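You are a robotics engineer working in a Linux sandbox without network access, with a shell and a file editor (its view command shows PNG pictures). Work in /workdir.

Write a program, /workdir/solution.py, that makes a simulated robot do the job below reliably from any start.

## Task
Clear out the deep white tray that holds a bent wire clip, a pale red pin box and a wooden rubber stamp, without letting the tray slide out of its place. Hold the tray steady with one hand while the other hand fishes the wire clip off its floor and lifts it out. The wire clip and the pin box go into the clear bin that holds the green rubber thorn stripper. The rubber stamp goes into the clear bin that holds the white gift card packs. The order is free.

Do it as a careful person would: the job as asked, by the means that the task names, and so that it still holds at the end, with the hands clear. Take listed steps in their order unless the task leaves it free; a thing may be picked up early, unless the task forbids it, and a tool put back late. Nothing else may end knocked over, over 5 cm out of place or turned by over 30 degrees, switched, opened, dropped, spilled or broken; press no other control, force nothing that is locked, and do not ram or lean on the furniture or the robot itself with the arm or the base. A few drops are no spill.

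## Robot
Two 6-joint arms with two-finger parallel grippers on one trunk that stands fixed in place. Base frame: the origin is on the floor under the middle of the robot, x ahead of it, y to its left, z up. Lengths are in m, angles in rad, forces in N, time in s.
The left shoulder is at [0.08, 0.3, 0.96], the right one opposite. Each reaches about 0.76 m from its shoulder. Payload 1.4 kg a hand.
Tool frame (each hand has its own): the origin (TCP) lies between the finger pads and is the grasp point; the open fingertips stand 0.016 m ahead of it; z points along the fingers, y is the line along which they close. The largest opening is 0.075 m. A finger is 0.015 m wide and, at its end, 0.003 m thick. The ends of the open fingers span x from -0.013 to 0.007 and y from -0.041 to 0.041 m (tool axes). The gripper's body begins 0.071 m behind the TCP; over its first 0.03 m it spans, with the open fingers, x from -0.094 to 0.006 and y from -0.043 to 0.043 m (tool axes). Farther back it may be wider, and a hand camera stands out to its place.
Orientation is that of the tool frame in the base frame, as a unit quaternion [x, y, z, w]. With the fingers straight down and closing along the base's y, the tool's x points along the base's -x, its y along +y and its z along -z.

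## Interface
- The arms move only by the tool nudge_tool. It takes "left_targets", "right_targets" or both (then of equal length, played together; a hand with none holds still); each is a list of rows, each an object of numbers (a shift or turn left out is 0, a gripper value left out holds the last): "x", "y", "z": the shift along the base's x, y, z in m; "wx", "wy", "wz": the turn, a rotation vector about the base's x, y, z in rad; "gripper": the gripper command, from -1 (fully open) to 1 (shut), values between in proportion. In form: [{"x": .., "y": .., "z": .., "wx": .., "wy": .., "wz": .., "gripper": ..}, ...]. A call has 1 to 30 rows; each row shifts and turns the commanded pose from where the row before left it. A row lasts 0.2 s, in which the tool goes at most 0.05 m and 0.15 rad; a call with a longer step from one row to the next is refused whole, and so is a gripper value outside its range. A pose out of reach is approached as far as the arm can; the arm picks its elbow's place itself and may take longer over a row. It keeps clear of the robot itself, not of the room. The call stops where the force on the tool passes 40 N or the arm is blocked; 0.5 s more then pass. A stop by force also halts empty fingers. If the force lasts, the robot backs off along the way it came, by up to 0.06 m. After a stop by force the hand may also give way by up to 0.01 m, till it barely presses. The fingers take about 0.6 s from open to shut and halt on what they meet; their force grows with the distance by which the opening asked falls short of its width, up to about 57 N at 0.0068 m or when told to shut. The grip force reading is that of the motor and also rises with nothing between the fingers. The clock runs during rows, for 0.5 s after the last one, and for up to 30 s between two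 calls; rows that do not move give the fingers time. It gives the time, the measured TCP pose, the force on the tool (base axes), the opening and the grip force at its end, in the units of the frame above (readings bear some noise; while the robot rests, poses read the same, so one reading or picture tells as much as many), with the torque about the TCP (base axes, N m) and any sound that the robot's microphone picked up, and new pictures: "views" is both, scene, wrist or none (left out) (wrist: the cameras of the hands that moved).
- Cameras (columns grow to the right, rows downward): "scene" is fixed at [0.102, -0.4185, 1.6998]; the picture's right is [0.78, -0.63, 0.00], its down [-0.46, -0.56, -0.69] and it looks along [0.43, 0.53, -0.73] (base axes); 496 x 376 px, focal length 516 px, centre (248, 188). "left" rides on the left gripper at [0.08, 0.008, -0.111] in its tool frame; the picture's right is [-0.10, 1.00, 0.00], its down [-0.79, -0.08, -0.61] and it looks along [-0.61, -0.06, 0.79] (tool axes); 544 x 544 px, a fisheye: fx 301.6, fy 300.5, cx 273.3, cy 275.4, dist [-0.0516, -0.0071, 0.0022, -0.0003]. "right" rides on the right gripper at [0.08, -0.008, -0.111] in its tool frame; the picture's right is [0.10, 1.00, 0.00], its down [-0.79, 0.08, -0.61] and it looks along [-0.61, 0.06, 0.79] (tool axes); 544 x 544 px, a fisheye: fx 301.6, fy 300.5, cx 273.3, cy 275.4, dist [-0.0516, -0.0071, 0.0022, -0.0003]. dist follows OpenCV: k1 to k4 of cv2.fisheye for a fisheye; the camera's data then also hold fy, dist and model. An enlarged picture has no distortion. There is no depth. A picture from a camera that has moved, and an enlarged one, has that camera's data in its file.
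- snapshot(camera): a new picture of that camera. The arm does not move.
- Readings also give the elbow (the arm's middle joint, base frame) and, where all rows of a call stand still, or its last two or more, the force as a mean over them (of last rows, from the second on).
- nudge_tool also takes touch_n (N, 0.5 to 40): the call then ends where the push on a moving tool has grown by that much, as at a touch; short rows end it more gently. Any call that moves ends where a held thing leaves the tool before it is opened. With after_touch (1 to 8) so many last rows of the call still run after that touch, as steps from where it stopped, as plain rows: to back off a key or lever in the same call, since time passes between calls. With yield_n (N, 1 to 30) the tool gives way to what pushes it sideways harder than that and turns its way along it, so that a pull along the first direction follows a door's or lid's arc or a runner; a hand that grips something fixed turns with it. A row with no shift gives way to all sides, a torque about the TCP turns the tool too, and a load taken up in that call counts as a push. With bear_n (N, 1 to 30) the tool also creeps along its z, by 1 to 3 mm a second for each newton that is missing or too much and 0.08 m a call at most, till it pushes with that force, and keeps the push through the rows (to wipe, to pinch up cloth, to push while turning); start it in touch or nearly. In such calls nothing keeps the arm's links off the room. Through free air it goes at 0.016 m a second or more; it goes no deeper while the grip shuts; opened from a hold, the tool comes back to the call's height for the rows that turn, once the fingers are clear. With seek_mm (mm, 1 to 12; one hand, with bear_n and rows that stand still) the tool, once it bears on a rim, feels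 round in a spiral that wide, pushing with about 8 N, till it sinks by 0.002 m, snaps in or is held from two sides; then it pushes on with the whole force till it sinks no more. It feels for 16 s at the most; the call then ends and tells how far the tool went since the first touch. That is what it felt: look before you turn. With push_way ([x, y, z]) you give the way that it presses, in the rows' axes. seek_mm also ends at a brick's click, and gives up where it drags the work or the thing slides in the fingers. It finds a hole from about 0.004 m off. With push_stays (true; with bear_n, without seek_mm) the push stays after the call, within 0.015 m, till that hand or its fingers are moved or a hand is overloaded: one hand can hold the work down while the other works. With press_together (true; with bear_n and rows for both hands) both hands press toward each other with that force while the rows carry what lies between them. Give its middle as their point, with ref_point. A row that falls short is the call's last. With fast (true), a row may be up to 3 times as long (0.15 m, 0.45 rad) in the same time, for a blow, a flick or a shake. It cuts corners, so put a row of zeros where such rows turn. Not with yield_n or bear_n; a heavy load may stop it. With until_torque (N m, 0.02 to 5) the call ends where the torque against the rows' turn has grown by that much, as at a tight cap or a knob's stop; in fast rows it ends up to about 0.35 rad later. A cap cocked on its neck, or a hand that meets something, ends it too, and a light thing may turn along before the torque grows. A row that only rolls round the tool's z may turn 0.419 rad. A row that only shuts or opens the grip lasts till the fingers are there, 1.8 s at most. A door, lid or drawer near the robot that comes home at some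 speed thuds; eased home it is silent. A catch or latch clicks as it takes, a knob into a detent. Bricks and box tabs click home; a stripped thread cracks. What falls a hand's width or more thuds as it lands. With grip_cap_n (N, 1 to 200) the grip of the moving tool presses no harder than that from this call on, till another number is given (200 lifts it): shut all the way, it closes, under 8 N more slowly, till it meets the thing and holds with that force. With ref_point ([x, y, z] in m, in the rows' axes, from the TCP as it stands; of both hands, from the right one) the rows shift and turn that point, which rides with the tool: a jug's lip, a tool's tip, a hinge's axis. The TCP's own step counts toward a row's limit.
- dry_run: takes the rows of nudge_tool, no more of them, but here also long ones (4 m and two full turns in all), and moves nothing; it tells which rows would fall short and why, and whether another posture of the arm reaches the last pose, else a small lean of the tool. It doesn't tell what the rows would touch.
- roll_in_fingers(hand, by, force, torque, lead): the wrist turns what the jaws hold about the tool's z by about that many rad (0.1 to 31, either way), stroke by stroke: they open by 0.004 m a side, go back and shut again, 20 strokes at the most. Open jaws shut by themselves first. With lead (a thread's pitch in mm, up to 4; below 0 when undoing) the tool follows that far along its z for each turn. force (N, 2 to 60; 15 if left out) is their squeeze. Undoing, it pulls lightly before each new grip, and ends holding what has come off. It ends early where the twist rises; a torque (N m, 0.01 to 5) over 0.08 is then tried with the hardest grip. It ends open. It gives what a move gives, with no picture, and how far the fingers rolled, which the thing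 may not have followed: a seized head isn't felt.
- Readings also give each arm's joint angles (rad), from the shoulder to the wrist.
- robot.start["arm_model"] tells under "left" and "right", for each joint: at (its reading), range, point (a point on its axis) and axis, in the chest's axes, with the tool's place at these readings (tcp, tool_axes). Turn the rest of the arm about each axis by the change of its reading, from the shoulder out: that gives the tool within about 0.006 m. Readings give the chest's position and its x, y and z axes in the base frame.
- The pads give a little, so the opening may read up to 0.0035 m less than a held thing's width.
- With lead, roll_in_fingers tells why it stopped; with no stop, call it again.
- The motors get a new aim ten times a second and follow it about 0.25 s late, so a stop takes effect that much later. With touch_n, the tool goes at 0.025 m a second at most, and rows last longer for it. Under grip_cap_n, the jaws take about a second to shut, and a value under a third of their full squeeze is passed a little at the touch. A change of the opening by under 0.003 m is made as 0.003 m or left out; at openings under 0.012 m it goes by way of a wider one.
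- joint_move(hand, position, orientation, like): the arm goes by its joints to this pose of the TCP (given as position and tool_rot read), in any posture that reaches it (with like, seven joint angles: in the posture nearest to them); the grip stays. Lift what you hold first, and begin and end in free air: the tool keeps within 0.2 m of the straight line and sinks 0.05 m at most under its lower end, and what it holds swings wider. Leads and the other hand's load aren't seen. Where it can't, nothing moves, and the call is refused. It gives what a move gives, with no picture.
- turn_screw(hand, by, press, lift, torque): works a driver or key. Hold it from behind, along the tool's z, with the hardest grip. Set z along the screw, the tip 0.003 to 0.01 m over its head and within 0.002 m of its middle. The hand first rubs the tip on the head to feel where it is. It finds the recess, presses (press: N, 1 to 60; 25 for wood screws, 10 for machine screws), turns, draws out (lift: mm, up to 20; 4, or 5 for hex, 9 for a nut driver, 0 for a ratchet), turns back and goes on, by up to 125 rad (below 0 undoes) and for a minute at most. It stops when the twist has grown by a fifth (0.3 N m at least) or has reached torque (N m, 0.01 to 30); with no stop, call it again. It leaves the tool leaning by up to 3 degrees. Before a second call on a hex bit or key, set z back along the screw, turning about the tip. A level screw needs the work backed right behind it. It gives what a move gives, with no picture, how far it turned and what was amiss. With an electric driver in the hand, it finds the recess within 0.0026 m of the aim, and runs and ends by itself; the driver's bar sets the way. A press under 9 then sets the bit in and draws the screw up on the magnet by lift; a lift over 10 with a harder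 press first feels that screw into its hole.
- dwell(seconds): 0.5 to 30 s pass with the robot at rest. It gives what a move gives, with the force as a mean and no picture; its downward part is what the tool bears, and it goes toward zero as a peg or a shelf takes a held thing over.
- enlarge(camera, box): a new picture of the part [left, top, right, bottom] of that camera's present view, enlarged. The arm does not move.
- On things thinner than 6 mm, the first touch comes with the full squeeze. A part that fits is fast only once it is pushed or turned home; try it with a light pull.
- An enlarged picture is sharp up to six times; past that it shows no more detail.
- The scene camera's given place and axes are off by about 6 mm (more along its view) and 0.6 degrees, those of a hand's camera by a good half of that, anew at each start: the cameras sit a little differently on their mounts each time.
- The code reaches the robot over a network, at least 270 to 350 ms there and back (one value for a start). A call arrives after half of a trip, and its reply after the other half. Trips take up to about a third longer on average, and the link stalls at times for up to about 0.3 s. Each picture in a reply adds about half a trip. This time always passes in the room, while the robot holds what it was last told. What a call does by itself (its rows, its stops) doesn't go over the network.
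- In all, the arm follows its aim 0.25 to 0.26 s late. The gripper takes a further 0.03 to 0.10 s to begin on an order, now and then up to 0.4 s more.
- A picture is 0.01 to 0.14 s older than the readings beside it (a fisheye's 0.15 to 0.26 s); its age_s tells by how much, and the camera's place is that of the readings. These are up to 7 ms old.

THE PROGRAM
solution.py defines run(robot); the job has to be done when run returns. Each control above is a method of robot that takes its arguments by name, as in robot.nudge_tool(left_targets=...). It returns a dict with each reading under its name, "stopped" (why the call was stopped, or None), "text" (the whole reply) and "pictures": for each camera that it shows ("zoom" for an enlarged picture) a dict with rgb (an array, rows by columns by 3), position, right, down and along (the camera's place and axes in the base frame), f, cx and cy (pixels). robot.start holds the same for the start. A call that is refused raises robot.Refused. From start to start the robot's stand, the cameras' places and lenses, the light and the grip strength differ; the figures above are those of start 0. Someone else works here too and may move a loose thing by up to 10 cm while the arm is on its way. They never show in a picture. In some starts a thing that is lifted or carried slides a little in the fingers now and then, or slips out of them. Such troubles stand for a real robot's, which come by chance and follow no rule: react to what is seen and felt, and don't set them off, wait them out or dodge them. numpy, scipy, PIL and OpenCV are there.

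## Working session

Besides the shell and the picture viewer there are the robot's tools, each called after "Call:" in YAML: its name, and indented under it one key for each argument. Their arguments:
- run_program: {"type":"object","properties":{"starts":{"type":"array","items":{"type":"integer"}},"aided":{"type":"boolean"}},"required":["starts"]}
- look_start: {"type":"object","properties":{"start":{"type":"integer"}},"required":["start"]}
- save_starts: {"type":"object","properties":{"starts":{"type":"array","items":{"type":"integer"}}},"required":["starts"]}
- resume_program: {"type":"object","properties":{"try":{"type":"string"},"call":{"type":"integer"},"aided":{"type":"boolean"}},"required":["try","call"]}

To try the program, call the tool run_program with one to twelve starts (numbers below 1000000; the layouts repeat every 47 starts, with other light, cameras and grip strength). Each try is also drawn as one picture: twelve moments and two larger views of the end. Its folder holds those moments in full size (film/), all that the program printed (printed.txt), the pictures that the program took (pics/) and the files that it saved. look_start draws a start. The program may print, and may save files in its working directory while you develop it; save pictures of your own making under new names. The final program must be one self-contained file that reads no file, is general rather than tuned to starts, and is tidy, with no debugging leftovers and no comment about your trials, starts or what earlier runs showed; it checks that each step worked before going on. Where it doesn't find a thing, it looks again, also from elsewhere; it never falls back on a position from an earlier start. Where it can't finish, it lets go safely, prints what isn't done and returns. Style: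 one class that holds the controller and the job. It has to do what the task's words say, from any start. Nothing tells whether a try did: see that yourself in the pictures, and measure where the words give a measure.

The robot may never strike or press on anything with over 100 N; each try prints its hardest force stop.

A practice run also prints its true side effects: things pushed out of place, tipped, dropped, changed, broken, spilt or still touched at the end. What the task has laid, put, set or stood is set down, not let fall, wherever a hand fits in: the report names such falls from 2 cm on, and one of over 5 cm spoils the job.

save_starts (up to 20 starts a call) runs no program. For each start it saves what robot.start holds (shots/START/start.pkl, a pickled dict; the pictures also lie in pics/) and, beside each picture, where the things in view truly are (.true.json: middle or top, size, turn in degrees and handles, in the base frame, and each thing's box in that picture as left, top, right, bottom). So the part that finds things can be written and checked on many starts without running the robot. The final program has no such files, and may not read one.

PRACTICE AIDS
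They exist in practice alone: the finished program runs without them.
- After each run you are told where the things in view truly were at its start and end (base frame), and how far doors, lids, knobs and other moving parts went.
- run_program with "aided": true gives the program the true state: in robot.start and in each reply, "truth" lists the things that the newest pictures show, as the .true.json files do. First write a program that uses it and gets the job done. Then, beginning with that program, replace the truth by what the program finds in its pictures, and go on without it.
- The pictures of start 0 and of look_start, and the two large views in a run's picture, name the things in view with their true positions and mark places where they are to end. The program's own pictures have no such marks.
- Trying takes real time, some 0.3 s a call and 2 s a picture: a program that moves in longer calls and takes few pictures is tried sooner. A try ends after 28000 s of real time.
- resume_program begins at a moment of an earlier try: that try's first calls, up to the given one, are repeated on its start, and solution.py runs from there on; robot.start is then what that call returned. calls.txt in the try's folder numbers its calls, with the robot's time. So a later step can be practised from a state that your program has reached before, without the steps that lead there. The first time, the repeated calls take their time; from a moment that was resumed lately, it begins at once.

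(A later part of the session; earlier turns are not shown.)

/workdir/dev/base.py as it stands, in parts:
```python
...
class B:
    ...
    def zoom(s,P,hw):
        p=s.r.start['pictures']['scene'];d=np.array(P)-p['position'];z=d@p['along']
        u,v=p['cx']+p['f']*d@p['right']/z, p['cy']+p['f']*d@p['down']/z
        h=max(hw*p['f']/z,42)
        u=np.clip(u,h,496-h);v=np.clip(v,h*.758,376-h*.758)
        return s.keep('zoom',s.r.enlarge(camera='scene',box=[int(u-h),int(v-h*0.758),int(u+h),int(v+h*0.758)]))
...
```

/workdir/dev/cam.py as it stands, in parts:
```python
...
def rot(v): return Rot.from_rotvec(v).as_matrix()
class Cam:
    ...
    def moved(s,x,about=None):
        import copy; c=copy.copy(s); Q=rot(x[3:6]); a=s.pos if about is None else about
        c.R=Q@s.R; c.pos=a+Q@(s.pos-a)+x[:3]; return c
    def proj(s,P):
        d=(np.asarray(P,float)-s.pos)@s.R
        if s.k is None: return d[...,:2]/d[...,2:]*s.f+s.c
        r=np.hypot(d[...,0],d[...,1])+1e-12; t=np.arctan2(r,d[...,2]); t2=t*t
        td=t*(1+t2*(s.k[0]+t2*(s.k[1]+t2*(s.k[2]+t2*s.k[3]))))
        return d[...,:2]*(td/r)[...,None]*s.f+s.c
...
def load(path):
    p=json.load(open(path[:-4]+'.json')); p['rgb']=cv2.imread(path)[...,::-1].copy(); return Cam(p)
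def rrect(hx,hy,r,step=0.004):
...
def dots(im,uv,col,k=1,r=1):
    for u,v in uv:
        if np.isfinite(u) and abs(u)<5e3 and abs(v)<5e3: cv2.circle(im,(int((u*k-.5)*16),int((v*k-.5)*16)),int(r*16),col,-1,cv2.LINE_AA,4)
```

Call:
run_program:
  starts: [0,1,4,6,9,11,13,19,20,21,24,26]
  aided: true

```text
start 0: the program ran to its end; ended at 52 s after 21 calls; force stops 0; side effects: none; picture: runs/005_start0/film.png
truly, at the start (base frame, m): rubber stamp middle [0.54, -0.005, 0.943], turned 0.0 degrees; card bin middle [0.56, -0.135, 0.934], turned 90.0 degrees; ribbon tray middle [0.54, 0.07, 0.936], turned 90.0 degrees; bent wire clip middle [0.547, 0.125, 0.913], turned 90.0 degrees; tool bin middle [0.56, 0.285, 0.934], turned 90.0 degrees; pin box middle [0.54, 0.055, 0.924], turned 0.0 degrees; gold ring middle [0.529, -0.179, 0.912], turned -150.0 degrees; lace roll middle [0.488, 0.325, 0.921], turned 89.0 degrees; gold ring middle [0.528, -0.165, 0.915], turned -90.0 degrees; gold ring middle [0.527, -0.156, 0.909], turned 150.0 degrees; gold ring middle [0.529, -0.156, 0.912], turned -130.0 degrees; ring tub middle [0.54, -0.167, 0.926], turned 90.0 degrees; gold ring middle [0.552, -0.17, 0.915], turned -110.0 degrees; key bunch middle [0.603, -0.251, 0.908], turned 0.0 degrees; gold ring middle [0.551, -0.156, 0.912], turned -170.0 degrees; gift card pack middle [0.54, -0.128, 0.942], turned 90.0 degrees
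truly, at the end (base frame, m): rubber stamp middle [0.54, -0.005, 0.943], turned 0.0 degrees; card bin middle [0.56, -0.135, 0.934], turned 90.0 degrees; ribbon tray middle [0.54, 0.07, 0.936], turned 90.0 degrees; bent wire clip middle [0.547, 0.125, 0.913], turned 90.0 degrees; tool bin middle [0.56, 0.285, 0.934], turned 90.0 degrees; pin box middle [0.54, 0.055, 0.924], turned 0.0 degrees; lace roll middle [0.488, 0.325, 0.921], turned 89.0 degrees; thorn stripper middle [0.549, 0.286, 0.906], turned 89.0 degrees; stub wire bundle middle [0.584, 0.343, 0.909], turned 90.0 degrees; gold ring middle [0.528, -0.165, 0.915], turned -90.0 degrees; ring tub middle [0.54, -0.167, 0.926], turned 90.0 degrees; gold ring middle [0.552, -0.17, 0.915], turned -110.0 degrees; key bunch middle [0.603, -0.251, 0.908], turned 0.0 degrees; gift card pack middle [0.54, -0.128, 0.942], turned 90.0 degrees; gold ring middle [0.551, -0.156, 0.912], turned -170.0 degrees; wire paddle middle [0.612, 0.285, 0.912], turned 89.0 degrees
truly, parts that move: door key turns from -150 (shut) to 150 (open) degrees: 0 at the start, 0 to 0 on the way, 0 at the end

start 1: the program ran to its end; ended at 49 s after 21 calls; force stops 0; side effects: none; picture: runs/005_start1/film.png
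truly, at the start (base frame, m): rubber stamp middle [0.54, -0.105, 0.943], turned 0.0 degrees; card bin middle [0.56, -0.235, 0.934], turned 90.0 degrees; ribbon tray middle [0.54, -0.03, 0.936], turned 90.0 degrees; bent wire clip middle [0.547, 0.025, 0.913], turned 90.0 degrees; tool bin middle [0.56, 0.185, 0.934], turned 90.0 degrees; pin box middle [0.54, -0.045, 0.924], turned 0.0 degrees; lace roll middle [0.488, 0.225, 0.921], turned 89.0 degrees; gold ring middle [0.527, -0.256, 0.909], turned 150.0 degrees; gold ring middle [0.528, -0.265, 0.915], turned -90.0 degrees; gold ring middle [0.529, -0.256, 0.912], turned -130.0 degrees; ring tub middle [0.54, -0.267, 0.926], turned 90.0 degrees; gift card pack middle [0.54, -0.228, 0.942], turned 90.0 degrees; gift card pack middle [0.54, -0.211, 0.947], turned 90.0 degrees; thorn stripper middle [0.549, 0.186, 0.906], turned 89.0 degrees; stub wire bundle middle [0.584, 0.243, 0.909], turned 90.0 degrees; key bunch middle [0.603, -0.351, 0.908], turned 0.0 degrees
truly, at the end (base frame, m): rubber stamp middle [0.54, -0.105, 0.943], turned 0.0 degrees; card bin middle [0.56, -0.235, 0.934], turned 90.0 degrees; ribbon tray middle [0.54, -0.03, 0.936], turned 90.0 degrees; bent wire clip middle [0.547, 0.025, 0.913], turned 90.0 degrees; tool bin middle [0.56, 0.185, 0.934], turned 90.0 degrees; pin box middle [0.54, -0.045, 0.924], turned 0.0 degrees; lace roll middle [0.488, 0.225, 0.921], turned 89.0 degrees; gold ring middle [0.528, -0.265, 0.915], turned -90.0 degrees; ring tub middle [0.54, -0.267, 0.926], turned 90.0 degrees; gift card pack middle [0.54, -0.228, 0.942], turned 90.0 degrees; gift card pack middle [0.54, -0.211, 0.947], turned 90.0 degrees; key bunch middle [0.603, -0.351, 0.908],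 turned 0.0 degrees; thorn stripper middle [0.549, 0.186, 0.906], turned 89.0 degrees; stub wire bundle middle [0.584, 0.243, 0.909], turned 90.0 degrees; wire paddle middle [0.612, 0.185, 0.912], turned 89.0 degrees; door key middle [0.64, -0.416, 0.901], turned to 0.0 degrees (shut -150.0, open 150.0)
truly, parts that move: door key turns from -150 (shut) to 150 (open) degrees: 0 at the start, 0 to 0 on the way, 0 at the end

start 4: the program ran to its end; ended at 50 s after 21 calls; force stops 0; side effects: none; picture: runs/005_start4/film.png
truly, at the start (base frame, m): rubber stamp middle [0.54, -0.105, 0.943], turned 0.0 degrees; card bin middle [0.56, -0.235, 0.934], turned 90.0 degrees; ribbon tray middle [0.54, -0.03, 0.936], turned 90.0 degrees; bent wire clip middle [0.547, 0.025, 0.913], turned 90.0 degrees; tool bin middle [0.56, 0.185, 0.934], turned 90.0 degrees; pin box middle [0.54, -0.045, 0.924], turned 0.0 degrees; lace roll middle [0.488, 0.225, 0.921], turned 89.0 degrees; gold ring middle [0.527, -0.256, 0.909], turned 150.0 degrees; gold ring middle [0.528, -0.265, 0.915], turned -90.0 degrees; gold ring middle [0.529, -0.256, 0.912], turned -130.0 degrees; ring tub middle [0.54, -0.267, 0.926], turned 90.0 degrees; gold ring middle [0.552, -0.27, 0.915], turned -110.0 degrees; gold ring middle [0.551, -0.256, 0.912], turned -170.0 degrees; gift card pack middle [0.54, -0.228, 0.942], turned 90.0 degrees; gift card pack middle [0.54, -0.211, 0.947], turned 90.0 degrees; thorn stripper middle [0.549, 0.186, 0.906], turned 89.0 degrees
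truly, at the end (base frame, m): rubber stamp middle [0.54, -0.105, 0.943], turned 0.0 degrees; card bin middle [0.56, -0.235, 0.934], turned 90.0 degrees; ribbon tray middle [0.54, -0.03, 0.936], turned 90.0 degrees; bent wire clip middle [0.547, 0.025, 0.913], turned 90.0 degrees; tool bin middle [0.56, 0.185, 0.934], turned 90.0 degrees; pin box middle [0.54, -0.045, 0.924], turned 0.0 degrees; lace roll middle [0.488, 0.225, 0.921], turned 89.0 degrees; gold ring middle [0.529, -0.279, 0.912], turned -150.0 degrees; gold ring middle [0.528, -0.265, 0.915], turned -90.0 degrees; gold ring middle [0.529, -0.256, 0.912], turned -130.0 degrees; ring tub middle [0.54, -0.267, 0.926], turned 90.0 degrees; gift card pack middle [0.54, -0.228, 0.942], turned 90.0 degrees; gift card pack middle [0.54, -0.211, 0.947], turned 90.0 degrees; gold ring middle [0.552, -0.27, 0.915], turned -110.0 degrees; gold ring middle [0.551, -0.256, 0.912], turned -170.0 degrees; thorn stripper middle [0.549, 0.186, 0.906], turned 89.0 degrees

start 6: the program ran to its end; ended at 50 s after 21 calls; force stops 0; side effects: none; picture: runs/005_start6/film.png
truly, at the start (base frame, m): rubber stamp middle [0.54, -0.005, 0.943], turned 0.0 degrees; card bin middle [0.56, -0.135, 0.934], turned 90.0 degrees; ribbon tray middle [0.54, 0.07, 0.936], turned 90.0 degrees; bent wire clip middle [0.547, 0.125, 0.913], turned 90.0 degrees; tool bin middle [0.56, 0.285, 0.934], turned 90.0 degrees; pin box middle [0.54, 0.055, 0.924], turned 0.0 degrees; gold ring middle [0.529, -0.179, 0.912], turned -150.0 degrees; lace roll middle [0.488, 0.325, 0.921], turned 89.0 degrees; gold ring middle [0.528, -0.165, 0.915], turned -90.0 degrees; gold ring middle [0.527, -0.156, 0.909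], turned 150.0 degrees; gold ring middle [0.529, -0.156, 0.912], turned -130.0 degrees; ring tub middle [0.54, -0.167, 0.926], turned 90.0 degrees; gold ring middle [0.552, -0.17, 0.915], turned -110.0 degrees; key bunch middle [0.603, -0.251, 0.908], turned 0.0 degrees; gold ring middle [0.551, -0.156, 0.912], turned -170.0 degrees; gift card pack middle [0.54, -0.128, 0.942], turned 90.0 degrees
truly, at the end (base frame, m): rubber stamp middle [0.54, -0.005, 0.943], turned 0.0 degrees; card bin middle [0.56, -0.135, 0.934], turned 90.0 degrees; ribbon tray middle [0.54, 0.07, 0.936], turned 90.0 degrees; bent wire clip middle [0.547, 0.125, 0.913], turned 90.0 degrees; tool bin middle [0.56, 0.285, 0.934], turned 90.0 degrees; pin box middle [0.54, 0.055, 0.924], turned 0.0 degrees; lace roll middle [0.488, 0.325, 0.921], turned 89.0 degrees; thorn stripper middle [0.549, 0.286, 0.906], turned 89.0 degrees; stub wire bundle middle [0.584, 0.343, 0.909], turned 90.0 degrees; ring tub middle [0.54, -0.167, 0.926], turned 90.0 degrees; wire paddle middle [0.612, 0.285, 0.912], turned 89.0 degrees; key bunch middle [0.603, -0.251, 0.908], turned 0.0 degrees; gift card pack middle [0.54, -0.128, 0.942], turned 90.0 degrees; chalkboard tag middle [0.628, 0.276, 0.916], turned 89.0 degrees; gift card pack middle [0.54, -0.111, 0.947], turned 90.0 degrees; door key middle [0.64, -0.316, 0.901], turned to 0.0 degrees (shut -150.0, open 150.0)
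truly, parts that move: door key turns from -150 (shut) to 150 (open) degrees: 0 at the start, 0 to 0 on the way, 0 at the end

start 9: the program ran to its end; ended at 49 s after 21 calls; force stops 0; side effects: none; picture: runs/005_start9/film.png
truly, at the start (base frame, m): rubber stamp middle [0.54, -0.005, 0.943], turned 0.0 degrees; card bin middle [0.56, -0.135, 0.934], turned 90.0 degrees; ribbon tray middle [0.54, 0.07, 0.936], turned 90.0 degrees; bent wire clip middle [0.547, 0.125, 0.913], turned 90.0 degrees; tool bin middle [0.56, 0.285, 0.934], turned 90.0 degrees; pin box middle [0.54, 0.055, 0.924], turned 0.0 degrees; gold ring middle [0.527, -0.179, 0.909], turned 130.0 degrees; lace roll middle [0.488, 0.325, 0.921], turned 89.0 degrees; gold ring middle [0.528, -0.165, 0.915], turned -90.0 degrees; gold ring middle [0.527, -0.156, 0.909], turned 150.0 degrees; gold ring middle [0.529, -0.156, 0.912], turned -130.0 degrees; ring tub middle [0.54, -0.167, 0.926], turned 90.0 degrees; gold ring middle [0.552, -0.17, 0.915], turned -110.0 degrees; key bunch middle [0.603, -0.251, 0.908], turned 0.0 degrees; gold ring middle [0.551, -0.156, 0.912], turned -170.0 degrees; gift card pack middle [0.54, -0.128, 0.942], turned 90.0 degrees
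truly, at the end (base frame, m): rubber stamp middle [0.54, -0.005, 0.943], turned 0.0 degrees; card bin middle [0.56, -0.135, 0.934], turned 90.0 degrees; ribbon tray middle [0.54, 0.07, 0.936], turned 90.0 degrees; bent wire clip middle [0.547, 0.125, 0.913], turned 90.0 degrees; tool bin middle [0.56, 0.285, 0.934], turned 90.0 degrees; pin box middle [0.54, 0.055, 0.924], turned 0.0 degrees; lace roll middle [0.488, 0.325, 0.921], turned 89.0 degrees; thorn stripper middle [0.549, 0.286, 0.906], turned 89.0 degrees; stub wire bundle middle [0.584, 0.343, 0.909], turned 90.0 degrees; ring tub middle [0.54, -0.167, 0.926], turned 90.0 degrees; key bunch middle [0.603, -0.251, 0.908], turned 0.0 degrees; gift card pack middle [0.54, -0.128, 0.942], turned 90.0 degrees; wire paddle middle [0.612, 0.285, 0.912], turned 89.0 degrees; gift card pack middle [0.54, -0.111, 0.947], turned 90.0 degrees; chalkboard tag middle [0.628, 0.276, 0.916], turned 89.0 degrees; door key middle [0.64, -0.316, 0.901], turned to 0.0 degrees (shut -150.0, open 150.0)
truly, parts that move: door key turns from -150 (shut) to 150 (open) degrees: 0 at the start, 0 to 0 on the way, 0 at the end

start 11: the program ran to its end; ended at 51 s after 21 calls; force stops 0; side effects: none; picture: runs/005_start11/film.png
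truly, at the start (base frame, m): rubber stamp middle [0.54, -0.055, 0.943], turned 0.0 degrees; card bin middle [0.56, -0.185, 0.934], turned 90.0 degrees; ribbon tray middle [0.54, 0.02, 0.936], turned 90.0 degrees; bent wire clip middle [0.547, 0.075, 0.913], turned 90.0 degrees; tool bin middle [0.56, 0.235, 0.934], turned 90.0 degrees; pin box middle [0.54, 0.005, 0.924], turned 0.0 degrees; lace roll middle [0.488, 0.275, 0.921], turned 89.0 degrees; gold ring middle [0.528, -0.215, 0.915], turned -90.0 degrees; ring tub middle [0.54, -0.217, 0.926], turned 90.0 degrees; thorn stripper middle [0.549, 0.236, 0.906], turned 89.0 degrees; gift card pack middle [0.54, -0.178, 0.942], turned 90.0 degrees; gift card pack middle [0.54, -0.161, 0.947], turned 90.0 degrees; stub wire bundle middle [0.584, 0.293, 0.909], turned 90.0 degrees; key bunch middle [0.603, -0.301, 0.908], turned 0.0 degrees; wire paddle middle [0.612, 0.235, 0.912], turned 89.0 degrees; chalkboard tag middle [0.628, 0.226, 0.916], turned 89.0 degrees
truly, at the end (base frame, m): rubber stamp middle [0.54, -0.055, 0.943], turned 0.0 degrees; card bin middle [0.56, -0.185, 0.934], turned 90.0 degrees; ribbon tray middle [0.54, 0.02, 0.936], turned 90.0 degrees; bent wire clip middle [0.547, 0.075, 0.913], turned 90.0 degrees; tool bin middle [0.56, 0.235, 0.934], turned 90.0 degrees; pin box middle [0.54, 0.005, 0.924], turned 0.0 degrees; lace roll middle [0.488, 0.275, 0.921], turned 89.0 degrees; gold ring middle [0.528, -0.215, 0.915], turned -90.0 degrees; ring tub middle [0.54, -0.217, 0.926], turned 90.0 degrees; thorn stripper middle [0.549, 0.236, 0.906], turned 89.0 degrees; gift card pack middle [0.54, -0.178, 0.942], turned 90.0 degrees; gift card pack middle [0.54, -0.161, 0.947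], turned 90.0 degrees; stub wire bundle middle [0.584, 0.293, 0.909], turned 90.0 degrees; key bunch middle [0.603, -0.301, 0.908], turned 0.0 degrees; wire paddle middle [0.612, 0.235, 0.912], turned 89.0 degrees; chalkboard tag middle [0.628, 0.226, 0.916], turned 89.0 degrees
truly, parts that move: door key turns from -150 (shut) to 150 (open) degrees: 0 at the start, 0 to 0 on the way, 0 at the end

start 13: the program ran to its end; ended at 51 s after 21 calls; force stops 0; side effects: none; picture: runs/005_start13/film.png
truly, at the start (base frame, m): rubber stamp middle [0.54, -0.105, 0.943], turned 0.0 degrees; card bin middle [0.56, -0.235, 0.934], turned 90.0 degrees; ribbon tray middle [0.54, -0.03, 0.936], turned 90.0 degrees; bent wire clip middle [0.547, 0.025, 0.913], turned 90.0 degrees; tool bin middle [0.56, 0.185, 0.934], turned 90.0 degrees; pin box middle [0.54, -0.045, 0.924], turned 0.0 degrees; lace roll middle [0.488, 0.225, 0.921], turned 89.0 degrees; gold ring middle [0.527, -0.256, 0.909], turned 150.0 degrees; gold ring middle [0.528, -0.265, 0.915], turned -90.0 degrees; gold ring middle [0.529, -0.256, 0.912], turned -130.0 degrees; ring tub middle [0.54, -0.267, 0.926], turned 90.0 degrees; gift card pack middle [0.54, -0.228, 0.942], turned 90.0 degrees; gift card pack middle [0.54, -0.211, 0.947], turned 90.0 degrees; thorn stripper middle [0.549, 0.186, 0.906], turned 89.0 degrees; stub wire bundle middle [0.584, 0.243, 0.909], turned 90.0 degrees; key bunch middle [0.603, -0.351, 0.908], turned 0.0 degrees
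truly, at the end (base frame, m): rubber stamp middle [0.54, -0.105, 0.943], turned 0.0 degrees; card bin middle [0.56, -0.235, 0.934], turned 90.0 degrees; ribbon tray middle [0.54, -0.03, 0.936], turned 90.0 degrees; bent wire clip middle [0.547, 0.025, 0.913], turned 90.0 degrees; tool bin middle [0.56, 0.185, 0.934], turned 90.0 degrees; pin box middle [0.54, -0.045, 0.924], turned 0.0 degrees; lace roll middle [0.488, 0.225, 0.921], turned 89.0 degrees; gold ring middle [0.527, -0.279, 0.909], turned 130.0 degrees; gold ring middle [0.528, -0.265, 0.915], turned -90.0 degrees; ring tub middle [0.54, -0.267, 0.926], turned 90.0 degrees; gold ring middle [0.527, -0.256, 0.909], turned 150.0 degrees; gift card pack middle [0.54, -0.228, 0.942], turned 90.0 degrees; gift card pack middle [0.54, -0.211, 0.947], turned 90.0 degrees; thorn stripper middle [0.549, 0.186, 0.906], turned 89.0 degrees; stub wire bundle middle [0.584, 0.243, 0.909], turned 90.0 degrees; key bunch middle [0.603, -0.351, 0.908], turned 0.0 degrees

start 19: the program ran to its end; ended at 51 s after 21 calls; force stops 0; side effects: none; picture: runs/005_start19/film.png
truly, at the start (base frame, m): rubber stamp middle [0.54, -0.105, 0.943], turned 0.0 degrees; card bin middle [0.56, -0.235, 0.934], turned 90.0 degrees; ribbon tray middle [0.54, -0.03, 0.936], turned 90.0 degrees; bent wire clip middle [0.547, 0.025, 0.913], turned 90.0 degrees; tool bin middle [0.56, 0.185, 0.934], turned 90.0 degrees; pin box middle [0.54, -0.045, 0.924], turned 0.0 degrees; lace roll middle [0.488, 0.225, 0.921], turned 89.0 degrees; gold ring middle [0.527, -0.256, 0.909], turned 150.0 degrees; gold ring middle [0.528, -0.265, 0.915], turned -90.0 degrees; gold ring middle [0.529, -0.256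, 0.912], turned -130.0 degrees; ring tub middle [0.54, -0.267, 0.926], turned 90.0 degrees; gift card pack middle [0.54, -0.228, 0.942], turned 90.0 degrees; gift card pack middle [0.54, -0.211, 0.947], turned 90.0 degrees; thorn stripper middle [0.549, 0.186, 0.906], turned 89.0 degrees; stub wire bundle middle [0.584, 0.243, 0.909], turned 90.0 degrees; key bunch middle [0.603, -0.351, 0.908], turned 0.0 degrees
truly, at the end (base frame, m): rubber stamp middle [0.54, -0.105, 0.943], turned 0.0 degrees; card bin middle [0.56, -0.235, 0.934], turned 90.0 degrees; ribbon tray middle [0.54, -0.03, 0.936], turned 90.0 degrees; bent wire clip middle [0.547, 0.025, 0.913], turned 90.0 degrees; tool bin middle [0.56, 0.185, 0.934], turned 90.0 degrees; pin box middle [0.54, -0.045, 0.924], turned 0.0 degrees; lace roll middle [0.488, 0.225, 0.921], turned 89.0 degrees; gold ring middle [0.528, -0.265, 0.915], turned -90.0 degrees; ring tub middle [0.54, -0.267, 0.926], turned 90.0 degrees; gift card pack middle [0.54, -0.228, 0.942], turned 90.0 degrees; gift card pack middle [0.54, -0.211, 0.947], turned 90.0 degrees; thorn stripper middle [0.549, 0.186, 0.906], turned 89.0 degrees; stub wire bundle middle [0.584, 0.243, 0.909], turned 90.0 degrees; key bunch middle [0.603, -0.351, 0.908], turned 0.0 degrees; wire paddle middle [0.612, 0.185, 0.912], turned 89.0 degrees; door key middle [0.64, -0.416, 0.901], turned to 0.0 degrees (shut -150.0, open 150.0)
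truly, parts that move: door key turns from -150 (shut) to 150 (open) degrees: 0 at the start, 0 to 0 on the way, 0 at the end

start 20: the program ran to its end; ended at 49 s after 21 calls; force stops 0; side effects: none; picture: runs/005_start20/film.png
truly, at the start (base frame, m): rubber stamp middle [0.54, -0.055, 0.943], turned 0.0 degrees; card bin middle [0.56, -0.185, 0.934], turned 90.0 degrees; ribbon tray middle [0.54, 0.02, 0.936], turned 90.0 degrees; bent wire clip middle [0.547, 0.075, 0.913], turned 90.0 degrees; tool bin middle [0.56, 0.235, 0.934], turned 90.0 degrees; pin box middle [0.54, 0.005, 0.924], turned 0.0 degrees; lace roll middle [0.488, 0.275, 0.921], turned 89.0 degrees; gold ring middle [0.528, -0.215, 0.915], turned -90.0 degrees; gold ring middle [0.529, -0.206, 0.912], turned -130.0 degrees; thorn stripper middle [0.549, 0.236, 0.906], turned 89.0 degrees; ring tub middle [0.54, -0.217, 0.926], turned 90.0 degrees; gold ring middle [0.551, -0.229, 0.912], turned 170.0 degrees; gold ring middle [0.551, -0.206, 0.912], turned -170.0 degrees; gift card pack middle [0.54, -0.178, 0.942], turned 90.0 degrees; stub wire bundle middle [0.584, 0.293, 0.909], turned 90.0 degrees; gift card pack middle [0.54, -0.161, 0.947], turned 90.0 degrees
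truly, at the end (base frame, m): rubber stamp middle [0.54, -0.055, 0.943], turned 0.0 degrees; card bin middle [0.56, -0.185, 0.934], turned 90.0 degrees; ribbon tray middle [0.54, 0.02, 0.936], turned 90.0 degrees; bent wire clip middle [0.547, 0.075, 0.913], turned 90.0 degrees; tool bin middle [0.56, 0.235, 0.934], turned 90.0 degrees; pin box middle [0.54, 0.005, 0.924], turned 0.0 degrees; lace roll middle [0.488, 0.275, 0.921], turned 89.0 degrees; gold ring middle [0.528, -0.215, 0.915], turned -90.0 degrees; ring tub middle [0.54, -0.217, 0.926], turned 90.0 degrees; thorn stripper middle [0.549, 0.236, 0.906], turned 89.0 degrees; gold ring middle [0.529, -0.206, 0.912], turned -130.0 degrees; gold ring middle [0.527, -0.206, 0.909], turned 150.0 degrees; gift card pack middle [0.54, -0.178, 0.942], turned 90.0 degrees; gold ring middle [0.551, -0.229, 0.912], turned 170.0 degrees; stub wire bundle middle [0.584, 0.293, 0.909], turned 90.0 degrees; gift card pack middle [0.54, -0.161, 0.947], turned 90.0 degrees

start 21: the program ran to its end; ended at 50 s after 21 calls; force stops 0; side effects: none; picture: runs/005_start21/film.png
truly, at the start (base frame, m): rubber stamp middle [0.54, -0.005, 0.943], turned 0.0 degrees; card bin middle [0.56, -0.135, 0.934], turned 90.0 degrees; ribbon tray middle [0.54, 0.07, 0.936], turned 90.0 degrees; bent wire clip middle [0.547, 0.125, 0.913], turned 90.0 degrees; tool bin middle [0.56, 0.285, 0.934], turned 90.0 degrees; pin box middle [0.54, 0.055, 0.924], turned 0.0 degrees; gold ring middle [0.527, -0.179, 0.909], turned 130.0 degrees; gold ring middle [0.529, -0.179, 0.912], turned -150.0 degrees; lace roll middle [0.488, 0.325, 0.921], turned 89.0 degrees; gold ring middle [0.528, -0.165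, 0.915], turned -90.0 degrees; gold ring middle [0.527, -0.156, 0.909], turned 150.0 degrees; gold ring middle [0.529, -0.156, 0.912], turned -130.0 degrees; ring tub middle [0.54, -0.167, 0.926], turned 90.0 degrees; gold ring middle [0.552, -0.17, 0.915], turned -110.0 degrees; key bunch middle [0.603, -0.251, 0.908], turned 0.0 degrees; gold ring middle [0.551, -0.156, 0.912], turned -170.0 degrees
truly, at the end (base frame, m): rubber stamp middle [0.536, -0.007, 0.943], turned 1.0 degrees; card bin middle [0.56, -0.135, 0.934], turned 90.0 degrees; ribbon tray middle [0.536, 0.069, 0.936], turned 90.0 degrees; bent wire clip middle [0.544, 0.124, 0.913], turned 90.0 degrees; tool bin middle [0.56, 0.285, 0.934], turned 90.0 degrees; pin box middle [0.536, 0.054, 0.924], turned 0.0 degrees; lace roll middle [0.488, 0.325, 0.921], turned 89.0 degrees; thorn stripper middle [0.549, 0.286, 0.906], turned 89.0 degrees; ring tub middle [0.54, -0.167, 0.926], turned 90.0 degrees; stub wire bundle middle [0.584, 0.343, 0.909], turned 90.0 degrees; key bunch middle [0.603, -0.251, 0.908], turned 0.0 degrees; gift card pack middle [0.54, -0.128, 0.942], turned 90.0 degrees; gift card pack middle [0.54, -0.111, 0.947], turned 90.0 degrees; wire paddle middle [0.612, 0.285, 0.912], turned 89.0 degrees; chalkboard tag middle [0.628, 0.276, 0.916], turned 89.0 degrees; door key middle [0.64, -0.316, 0.901], turned to 0.0 degrees (shut -150.0, open 150.0)
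truly, parts that move: door key turns from -150 (shut) to 150 (open) degrees: 0 at the start, 0 to 0 on the way, 0 at the end

start 24: the program ran to its end; ended at 50 s after 21 calls; force stops 0; side effects: none; picture: runs/005_start24/film.png
truly, at the start (base frame, m): rubber stamp middle [0.54, -0.005, 0.943], turned 0.0 degrees; card bin middle [0.56, -0.135, 0.934], turned 90.0 degrees; ribbon tray middle [0.54, 0.07, 0.936], turned 90.0 degrees; bent wire clip middle [0.547, 0.125, 0.913], turned 90.0 degrees; tool bin middle [0.56, 0.285, 0.934], turned 90.0 degrees; pin box middle [0.54, 0.055, 0.924], turned 0.0 degrees; gold ring middle [0.527, -0.179, 0.909], turned 130.0 degrees; gold ring middle [0.529, -0.179, 0.912], turned -150.0 degrees; lace roll middle [0.488, 0.325, 0.921], turned 89.0 degrees; gold ring middle [0.528, -0.165, 0.915], turned -90.0 degrees; gold ring middle [0.527, -0.156, 0.909], turned 150.0 degrees; gold ring middle [0.529, -0.156, 0.912], turned -130.0 degrees; ring tub middle [0.54, -0.167, 0.926], turned 90.0 degrees; gold ring middle [0.552, -0.17, 0.915], turned -110.0 degrees; key bunch middle [0.603, -0.251, 0.908], turned 0.0 degrees; gold ring middle [0.551, -0.156, 0.912], turned -170.0 degrees
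truly, at the end (base frame, m): rubber stamp middle [0.54, -0.005, 0.943], turned 0.0 degrees; card bin middle [0.56, -0.135, 0.934], turned 90.0 degrees; ribbon tray middle [0.54, 0.07, 0.936], turned 90.0 degrees; bent wire clip middle [0.547, 0.125, 0.913], turned 90.0 degrees; tool bin middle [0.56, 0.285, 0.934], turned 90.0 degrees; pin box middle [0.54, 0.055, 0.924], turned 0.0 degrees; lace roll middle [0.488, 0.325, 0.921], turned 89.0 degrees; thorn stripper middle [0.549, 0.286, 0.906], turned 89.0 degrees; stub wire bundle middle [0.584, 0.343, 0.909], turned 90.0 degrees; gold ring middle [0.528, -0.165, 0.915], turned -90.0 degrees; ring tub middle [0.54, -0.167, 0.926], turned 90.0 degrees; gold ring middle [0.529, -0.156, 0.912], turned -130.0 degrees; wire paddle middle [0.612, 0.285, 0.912], turned 89.0 degrees; key bunch middle [0.603, -0.251, 0.908], turned 0.0 degrees; gift card pack middle [0.54, -0.128, 0.942], turned 90.0 degrees; chalkboard tag middle [0.628, 0.276, 0.916], turned 89.0 degrees

start 26: the program ran to its end; ended at 50 s after 21 calls; force stops 0; side effects: none; picture: runs/005_start26/film.png
truly, at the start (base frame, m): rubber stamp middle [0.54, -0.055, 0.943], turned 0.0 degrees; card bin middle [0.56, -0.185, 0.934], turned 90.0 degrees; ribbon tray middle [0.54, 0.02, 0.936], turned 90.0 degrees; bent wire clip middle [0.547, 0.075, 0.913], turned 90.0 degrees; tool bin middle [0.56, 0.235, 0.934], turned 90.0 degrees; pin box middle [0.54, 0.005, 0.924], turned 0.0 degrees; lace roll middle [0.488, 0.275, 0.921], turned 89.0 degrees; gold ring middle [0.528, -0.215, 0.915], turned -90.0 degrees; gold ring middle [0.529, -0.206, 0.912], turned -130.0 degrees; thorn stripper middle [0.549, 0.236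, 0.906], turned 89.0 degrees; ring tub middle [0.54, -0.217, 0.926], turned 90.0 degrees; gift card pack middle [0.54, -0.178, 0.942], turned 90.0 degrees; stub wire bundle middle [0.584, 0.293, 0.909], turned 90.0 degrees; gift card pack middle [0.54, -0.161, 0.947], turned 90.0 degrees; key bunch middle [0.603, -0.301, 0.908], turned 0.0 degrees; wire paddle middle [0.612, 0.235, 0.912], turned 89.0 degrees
truly, at the end (base frame, m): rubber stamp middle [0.54, -0.055, 0.943], turned 0.0 degrees; card bin middle [0.56, -0.185, 0.934], turned 90.0 degrees; ribbon tray middle [0.54, 0.02, 0.936], turned 90.0 degrees; bent wire clip middle [0.547, 0.075, 0.913], turned 90.0 degrees; tool bin middle [0.56, 0.235, 0.934], turned 90.0 degrees; pin box middle [0.54, 0.005, 0.924], turned 0.0 degrees; lace roll middle [0.488, 0.275, 0.921], turned 89.0 degrees; gold ring middle [0.528, -0.215, 0.915], turned -90.0 degrees; ring tub middle [0.54, -0.217, 0.926], turned 90.0 degrees; thorn stripper middle [0.549, 0.236, 0.906], turned 89.0 degrees; gold ring middle [0.527, -0.206, 0.909], turned 150.0 degrees; gift card pack middle [0.54, -0.178, 0.942], turned 90.0 degrees; stub wire bundle middle [0.584, 0.293, 0.909], turned 90.0 degrees; gift card pack middle [0.54, -0.161, 0.947], turned 90.0 degrees; key bunch middle [0.603, -0.301, 0.908], turned 0.0 degrees; wire paddle middle [0.612, 0.235, 0.912], turned 89.0 degrees
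```

```bash
cd /workdir; cat > dev/fit.py <<'E'
import sys; sys.path.insert(0,'/workdir/dev')
from cam import *
from scipy import ndimage as ndi
from scipy.optimize import minimize
def loggray(rgb): return np.log(rgb.astype(np.float32).mean(2)+12)
def samp(img,uv):
    uv=(uv-0.5).astype(np.float32)
    return cv2.remap(img,uv[...,0],uv[...,1],cv2.INTER_LINEAR,borderMode=cv2.BORDER_CONSTANT,borderValue=float('nan'))
def usable(cam):
    g=cam.rgb.mean(2)
    ok=np.ones(g.shape,bool)
    if cam.k is not None:
        v,u=np.mgrid[:g.shape[0],:g.shape[1]]
        ok&=np.hypot(u-cam.c[0],v-cam.c[1])<cam.f[0]*0.985
    return ok
def bead_table(cam,L,P,N,rad,span,wts=(1,0.6)):
    """response of a bright bead per sample and sideways offset"""
    T=np.cross(N,[0,0,1.])
    u=cam.proj(P); t=cam.proj(P+T*1e-3)-u; tl=np.linalg.norm(t,axis=1,keepdims=True); t/=tl
    view=P-cam.pos; side=np.cross(T,view); side/=np.linalg.norm(side,axis=1,keepdims=True)
    side*=np.sign((side*N).sum(1))[:,None]
    n=np.c_[-t[:,1],t[:,0]]; w=((cam.proj(P+side*rad)-u)*n).sum(1); n*=np.sign(w)[:,None]; w=np.abs(w)
    s=np.arange(-span,span+.01,0.5)
    def edge(off):
        base=u[:,None]+n[:,None]*(s[None]+off[:,None])[...,None]
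        h=np.clip(w*0.35,1.0,2.5)[:,None,None]*n[:,None]
        g=0
        for a in(-1.2,0,1.2):
            q=base+(t*np.clip(tl,1,3)*a)[:,None]
            g=g+samp(L,q+h)-samp(L,q-h)
        return np.nan_to_num(g/3)
    gi=edge(-w);go=-edge(w)
    f=lambda g: np.where(g>0,g/(np.abs(g)+0.10),0.5*g/(np.abs(g)+0.10))
    return u,n,s,wts[0]*f(gi)+wts[1]*f(go),tl[:,0]
def align(cam,P,N,rad,sig,about,rng,x0=None,coarse=True,prior=1.0,verbose=False):
    L=loggray(cam.rgb); L[~usable(cam)]=np.nan
    sig=np.array(sig,float); x0=np.zeros(6) if x0 is None else x0
    def linear(x,span):
        c=cam.moved(x,about)
        u,n,s,tab,tl=bead_table(c,L,P,N,rad,span)
        J=np.stack([((cam.moved(x+np.eye(6)[k]*1e-4,about).proj(P)-u)*n).sum(1)/1e-4 for k in range(6)],1)
        return s,tab,J
    def score(s,tab,J,x,X):
        k=np.clip(((X-x)@J.T-s[0])*2,0,len(s)-1.001); i=k.astype(int); fr=k-i; r=np.arange(len(P))
        return (tab[r,i]*(1-fr)+tab[r,i+1]*fr).sum(-1)*100/len(P)-prior*0.5*((X/sig)**2).sum(-1)
    def climb(s,tab,J,x,X,blurs,n):
        H=J.T@J/len(P)
        for b in blurs:
            tb=ndi.gaussian_filter1d(ndi.maximum_filter1d(tab,max(1,int(b*2))|1,axis=1),max(b,0.5),axis=1) if b>0.6 else tab
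            C=np.linalg.cholesky(np.linalg.inv(H/(b*0.45)**2+np.diag(1/(0.5*sig)**2)))
            for it in range(3):
                cand=X[:,None]+rng.normal(size=(len(X),n,6))@C.T*0.7**it; cand[:,0]=X
                sc=score(s,tb,J,x,cand); X=cand[np.arange(len(X)),sc.argmax(1)]
        return X,sc.max(1)
    x=x0; starts=x[None]
    if coarse:
        s,tab,J=linear(x,70)
        X=x+rng.normal(size=(6000,6))*sig*0.8
        tb=ndi.gaussian_filter1d(ndi.maximum_filter1d(tab,13,axis=1),6,axis=1)
        X=X[np.argsort(-score(s,tb,J,x,X))[:40]]
        X,sc=climb(s,tab,J,x,X,[8,5,3,2],24)
        starts=[]
        for i in np.argsort(-sc):
            if all(np.sqrt(np.mean((J@(X[i]-y))**2))>3 for y in starts): starts.append(X[i])
        starts=starts[:4]
    res=[]
    for x in starts:
        for span,blurs in((16,[5,3,2]),(8,[2,1,0.5,0.25])):
            s,tab,J=linear(x,span)
            X,sc=climb(s,tab,J,x,np.repeat(x[None],4,0),blurs,40); x=X[sc.argmax()]
        res.append((sc.max(),x))
    res.sort(key=lambda r:-r[0])
    return res[0][1],res[0][0],[round(r[0]) for r in res]
def rim(c,yaw=0,hx=0.072,hy=0.1195,r=0.017,z=0.969,step=0.005):
    p,n=rrect(hx,hy,r,step); Q=rot([0,0,yaw])
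    return np.c_[p,p[:,0]*0]@Q.T+[c[0],c[1],z],np.c_[n,n[:,0]*0]@Q.T
def runpics(d):
    import glob
    L=pickle.load(open(d+'/log.pkl','rb')); fs=sorted(glob.glob(d+'/pics/*.png'))
    out=[];fs=[f for f in fs if '/000_' not in f];k=0
    for tag,r in L[1:]:
        for name,p in r.get('pictures',{}).items():
            out.append((fs[k],tag,r));k+=1
    return L,out
E
cat > dev/t2.py <<'E'
from fit import *
import glob,time
rng=np.random.default_rng(0)
allr={}
for d in sorted(glob.glob('runs/005_*')):
    L,pics=runpics(d); T={t['name']:t for t in L[0][1]['truth']}; c=T['ribbon tray']['centre']
    P,N=rim(c); ims=[];k=0
    for f,tag,r in pics:
        if 'zoom' in f or 'scene' in f: continue
        cam=load(f); h=tag[0]; tcp=np.array(r[h+'_position']); t0=time.time()
        x,sc,alt=align(cam,P,N,0.003,[.008]*3+[.05]*3,tcp,rng)
        allr.setdefault(k,[]).append((d[-2:],x,sc,alt)); k+=1
        im=cam.rgb.copy(); dots(im,cam.moved(x,tcp).proj(P),(255,0,0)); ims.append(im[:330])
    cv2.imwrite('view/fit_'+d.split('start')[1]+'.png',cv2.resize(np.vstack([np.hstack(ims[i:i+4]) for i in(0,4,8)]),None,fx=.75,fy=.75,interpolation=cv2.INTER_AREA)[...,::-1])
print(time.time()-t0)
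pickle.dump(allr,open('dev/allr.pkl','wb'))
for k in (0,1,2,3,7,9,10):
    print('view',k)
    for n,x,sc,alt in allr[k]: print('  ',n,np.round(x[:3]*1e3,1),np.round(np.degrees(x[3:]),1),alt)
E
python3 dev/t2.py
```

```text
0.1433258056640625
view 0
   t0 [-3.4  4.  -6.1] [-2.7  2.3  2.7] [91]
   t1 [  0.  -13.4  -6.8] [-0.4 -0.7  0.2] [91]
   11 [-5.5  1.7  3.5] [ 0.5 -0.3 -1.9] [93]
   13 [  1.4  -5.6 -20.9] [1.3 1.5 0.9] [87]
   19 [ 2.2 -2.6  2.9] [-2.9 -0.3  0.8] [93]
   20 [ 3.2  1.2 -7.4] [ 1.6  0.5 -2. ] [90]
   21 [ 0.5 -2.1 -3.9] [-1.9 -0.2  1.3] [94]
   24 [  0.7   2.9 -27.8] [-0.5  5.7  4.4] [80, 79, 46, 41]
   26 [ 0.6 -3.9 -9.7] [ 2.5  1.2 -1. ] [91]
   t4 [  2.8  -0.6 -19.1] [1.3 2.3 1.1] [85, 85]
   t6 [  2.7  -0.9 -19.1] [ 1.7  3.5 -0.3] [84]
   t9 [ -0.5 -13.7  -5.5] [ 1.6 -1.2 -1.8] [92]
view 1
   t0 [-5.  -1.9 -2. ] [-1.8  2.1  3.4] [86, 86, 73]
   t1 [  8.4 -11.3  -1.3] [ 0.2 -0.3  0.2] [88]
   11 [-6.4  5.1 -2.2] [-0.4  0.  -3. ] [90]
   13 [  8.4  -8.  -14.5] [2.1 1.6 1.1] [86, 85, 73]
   19 [-1.9 -2.8 -2.7] [-1.9  0.2  1.4] [88]
   20 [  2.2   7.5 -12.4] [ 0.8  1.6 -3.2] [91, 81, 80]
   21 [ 1.3 -2.4 -5. ] [-0.7  0.2  2. ] [88, 88]
   24 [  3.9  -1.2 -16.9] [0.3 5.6 5. ] [80, 79, 70, 66]
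   26 [ 4.1  6.6 -9.5] [ 2.6  2.1 -1.6] [86, 80, 76]
   t4 [  7.4  -0.3 -15.7] [2.  3.8 1.1] [83, 83, 70, 66]
   t6 [  4.8   6.9 -20. ] [ 0.7  4.9 -1.5] [82, 82, 81, 81]
   t9 [ 7.9 -9.7 -1.1] [ 2.4 -1.1 -1.4] [86]
view 2
   t0 [-6.  -1.8 -0.5] [-1.2  2.3  3.4] [82, 75, 74]
   t1 [  7.  -10.2  -2.2] [ 0.4 -0.   0.4] [86, 77]
   11 [-10.   -0.6   3.3] [ 1.1  0.5 -1.5] [82]
   13 [  6.7  -8.2 -14. ] [2.1 2.5 0.8] [76, 75, 70]
   19 [-3.3 -0.6 -3.3] [-1.9  0.2  2. ] [81, 72]
   20 [  0.9   6.8 -10.9] [ 0.6  1.6 -3.5] [79, 77, 68, 65]
   21 [ 0.8 -1.7 -5. ] [-0.5  0.3  1.4] [83, 76, 73]
   24 [  0.9  -2.  -14.7] [1.  5.6 5.6] [72, 72, 67, 66]
   26 [ 0.5  2.5 -5.2] [ 3.3  2.5 -0.7] [77, 65]
   t4 [  5.    1.9 -15. ] [1.8 3.9 1.5] [79, 79, 68, 66]
   t6 [  0.5   3.2 -17. ] [ 1.2  5.2 -0.2] [73, 73, 71, 59]
   t9 [ 7.  -7.8 -1.4] [ 2.  -0.3 -1.7] [78, 72]
view 3
   t0 [-1.6 -0.  -0.9] [-2.1  1.2  3.6] [77, 67]
   t1 [ 9.6 -8.9 -3.9] [-0.1 -0.3  0.2] [82, 70, 70]
   11 [-6.1  1.2  2. ] [ 0.2  0.3 -1.7] [83, 83, 72]
   13 [  8.4  -5.  -13.8] [1.7 2.1 1.1] [77, 77, 65, 64]
   19 [-0.2  0.8 -3.5] [-2.2  0.1  1.8] [82, 81, 81]
   20 [ 1.5  7.  -9.8] [ 0.4  1.9 -2.8] [80, 79, 70, 66]
   21 [ 2.2 -1.3 -4.8] [-0.6  0.   2.3] [83]
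   24 [  4.1   1.2 -15.7] [0.3 5.5 4.9] [69, 68, 67, 53]
   26 [ 3.7  3.5 -6. ] [ 2.7  2.3 -1. ] [79, 67, 66]
   t4 [  8.4   4.  -16. ] [1.2 3.6 1. ] [75, 74, 73, 52]
   t6 [  3.2   4.6 -16.9] [ 0.8  4.8 -0.4] [76, 76, 62, 61]
   t9 [ 9.3 -6.9 -2.6] [ 1.6 -0.6 -1.6] [80, 70]
view 7
   t0 [  1.4   6.5 -11.6] [-0.5  1.1 -0.2] [79]
   t1 [ -0.9  -3.5 -18. ] [-1.   4.8 -1.4] [72, 68, 68]
   11 [ -4.4   0.6 -12.9] [ 3.3  1.3 -2.7] [73, 65]
   13 [-4.1  5.3 -1.1] [ 3.8 -0.9 -1.3] [77, 76, 76]
   19 [ 1.7  9.5 -7.7] [-4.9 -0.9  2.9] [83, 83]
   20 [-9.3 13.2 -0.4] [ 2.4 -3.5 -1.2] [68, 60]
   21 [  2.   -1.6 -18.1] [-4.3  3.1 -1. ] [60, 58, 57]
   24 [-3.1  7.7 -1.2] [ 3.7 -1.8 -0.2] [76, 75]
   26 [-4.1  8.6 -1.6] [-0.7 -2.3  1.1] [79]
   t4 [-1.   6.3 -6.2] [-3.1 -0.4  1.9] [81]
   t6 [ 0.4  3.  -7. ] [-0.6 -0.2  1.2] [81, 80]
   t9 [-2.7  9.2  4.9] [ 0.9 -3.   2.8] [78, 78]
view 9
   t0 [  7.6  -1.6 -11.9] [-0.2  1.8  0.4] [72, 61]
   t1 [  3.6  -6.6 -19.7] [-0.   5.9 -0.5] [74, 73, 72, 59]
   11 [ 4.4  0.9 -9.5] [ 2.5  2.4 -3.5] [74, 73, 61, 57]
   13 [0.2 3.5 0. ] [ 3.5 -1.2 -1.9] [83]
   19 [ 2.5  2.8 -5.5] [-4.7  0.3  4.2] [75, 64]
   20 [1.1 9.7 1.5] [ 4.4 -1.9  0.1] [81, 81, 69, 55]
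   21 [  5.5 -10.8 -22.7] [-3.8  4.7  1.7] [64, 63, 52, 49]
   24 [ 0.7  7.3 -0.5] [ 2.8 -1.2 -1.4] [81, 67, 65]
   26 [ 1.7  5.6 -2.1] [-0.6 -1.2  1.9] [84]
   t4 [ 3.   2.8 -8.2] [-2.3 -0.2  3.7] [79, 69]
   t6 [-0.3  2.8 -7.1] [-0.7  1.1  1. ] [77]
   t9 [-1.3  3.6  0.9] [ 1.  -1.9  2.5] [83]
view 10
   t0 [-3.   5.8 -8.6] [-1.5  1.3 -1. ] [81, 73, 55]
   t1 [ -2.7  -6.3 -10.8] [-0.9  5.3 -2.4] [79, 78, 60, 59]
   11 [-5.3  1.2 -8.2] [-0.4  3.  -4.4] [84, 54]
   13 [-2.1  2.6 -0.3] [ 0.5 -0.2 -3. ] [89, 63]
   19 [-2.4  5.1 -4.1] [-3.4 -4.   3.1] [79, 66]
   20 [-7.  10.8  0.4] [ 2.8 -2.2 -1.1] [79, 73, 58, 52]
   21 [-13.3   9.9   3.1] [-1.9  4.6 -1. ] [23, 22, 22, 22]
   24 [-3.4 11.1  5.2] [ 2.2 -3.2 -2.1] [84, 74, 58, 51]
   26 [-2.8  7.9 -0.1] [-0.8 -3.1  0.8] [83, 72]
   t4 [-3.1  4.4 -5.1] [-2.1 -2.5  2.1] [82, 82]
   t6 [-1.9  0.8 -4.2] [-1.1 -1.2 -0.1] [83]
   t9 [ 3.1 10.  15.5] [ 2.9 -5.7  1.7] [74, 62, 44, 43]
```

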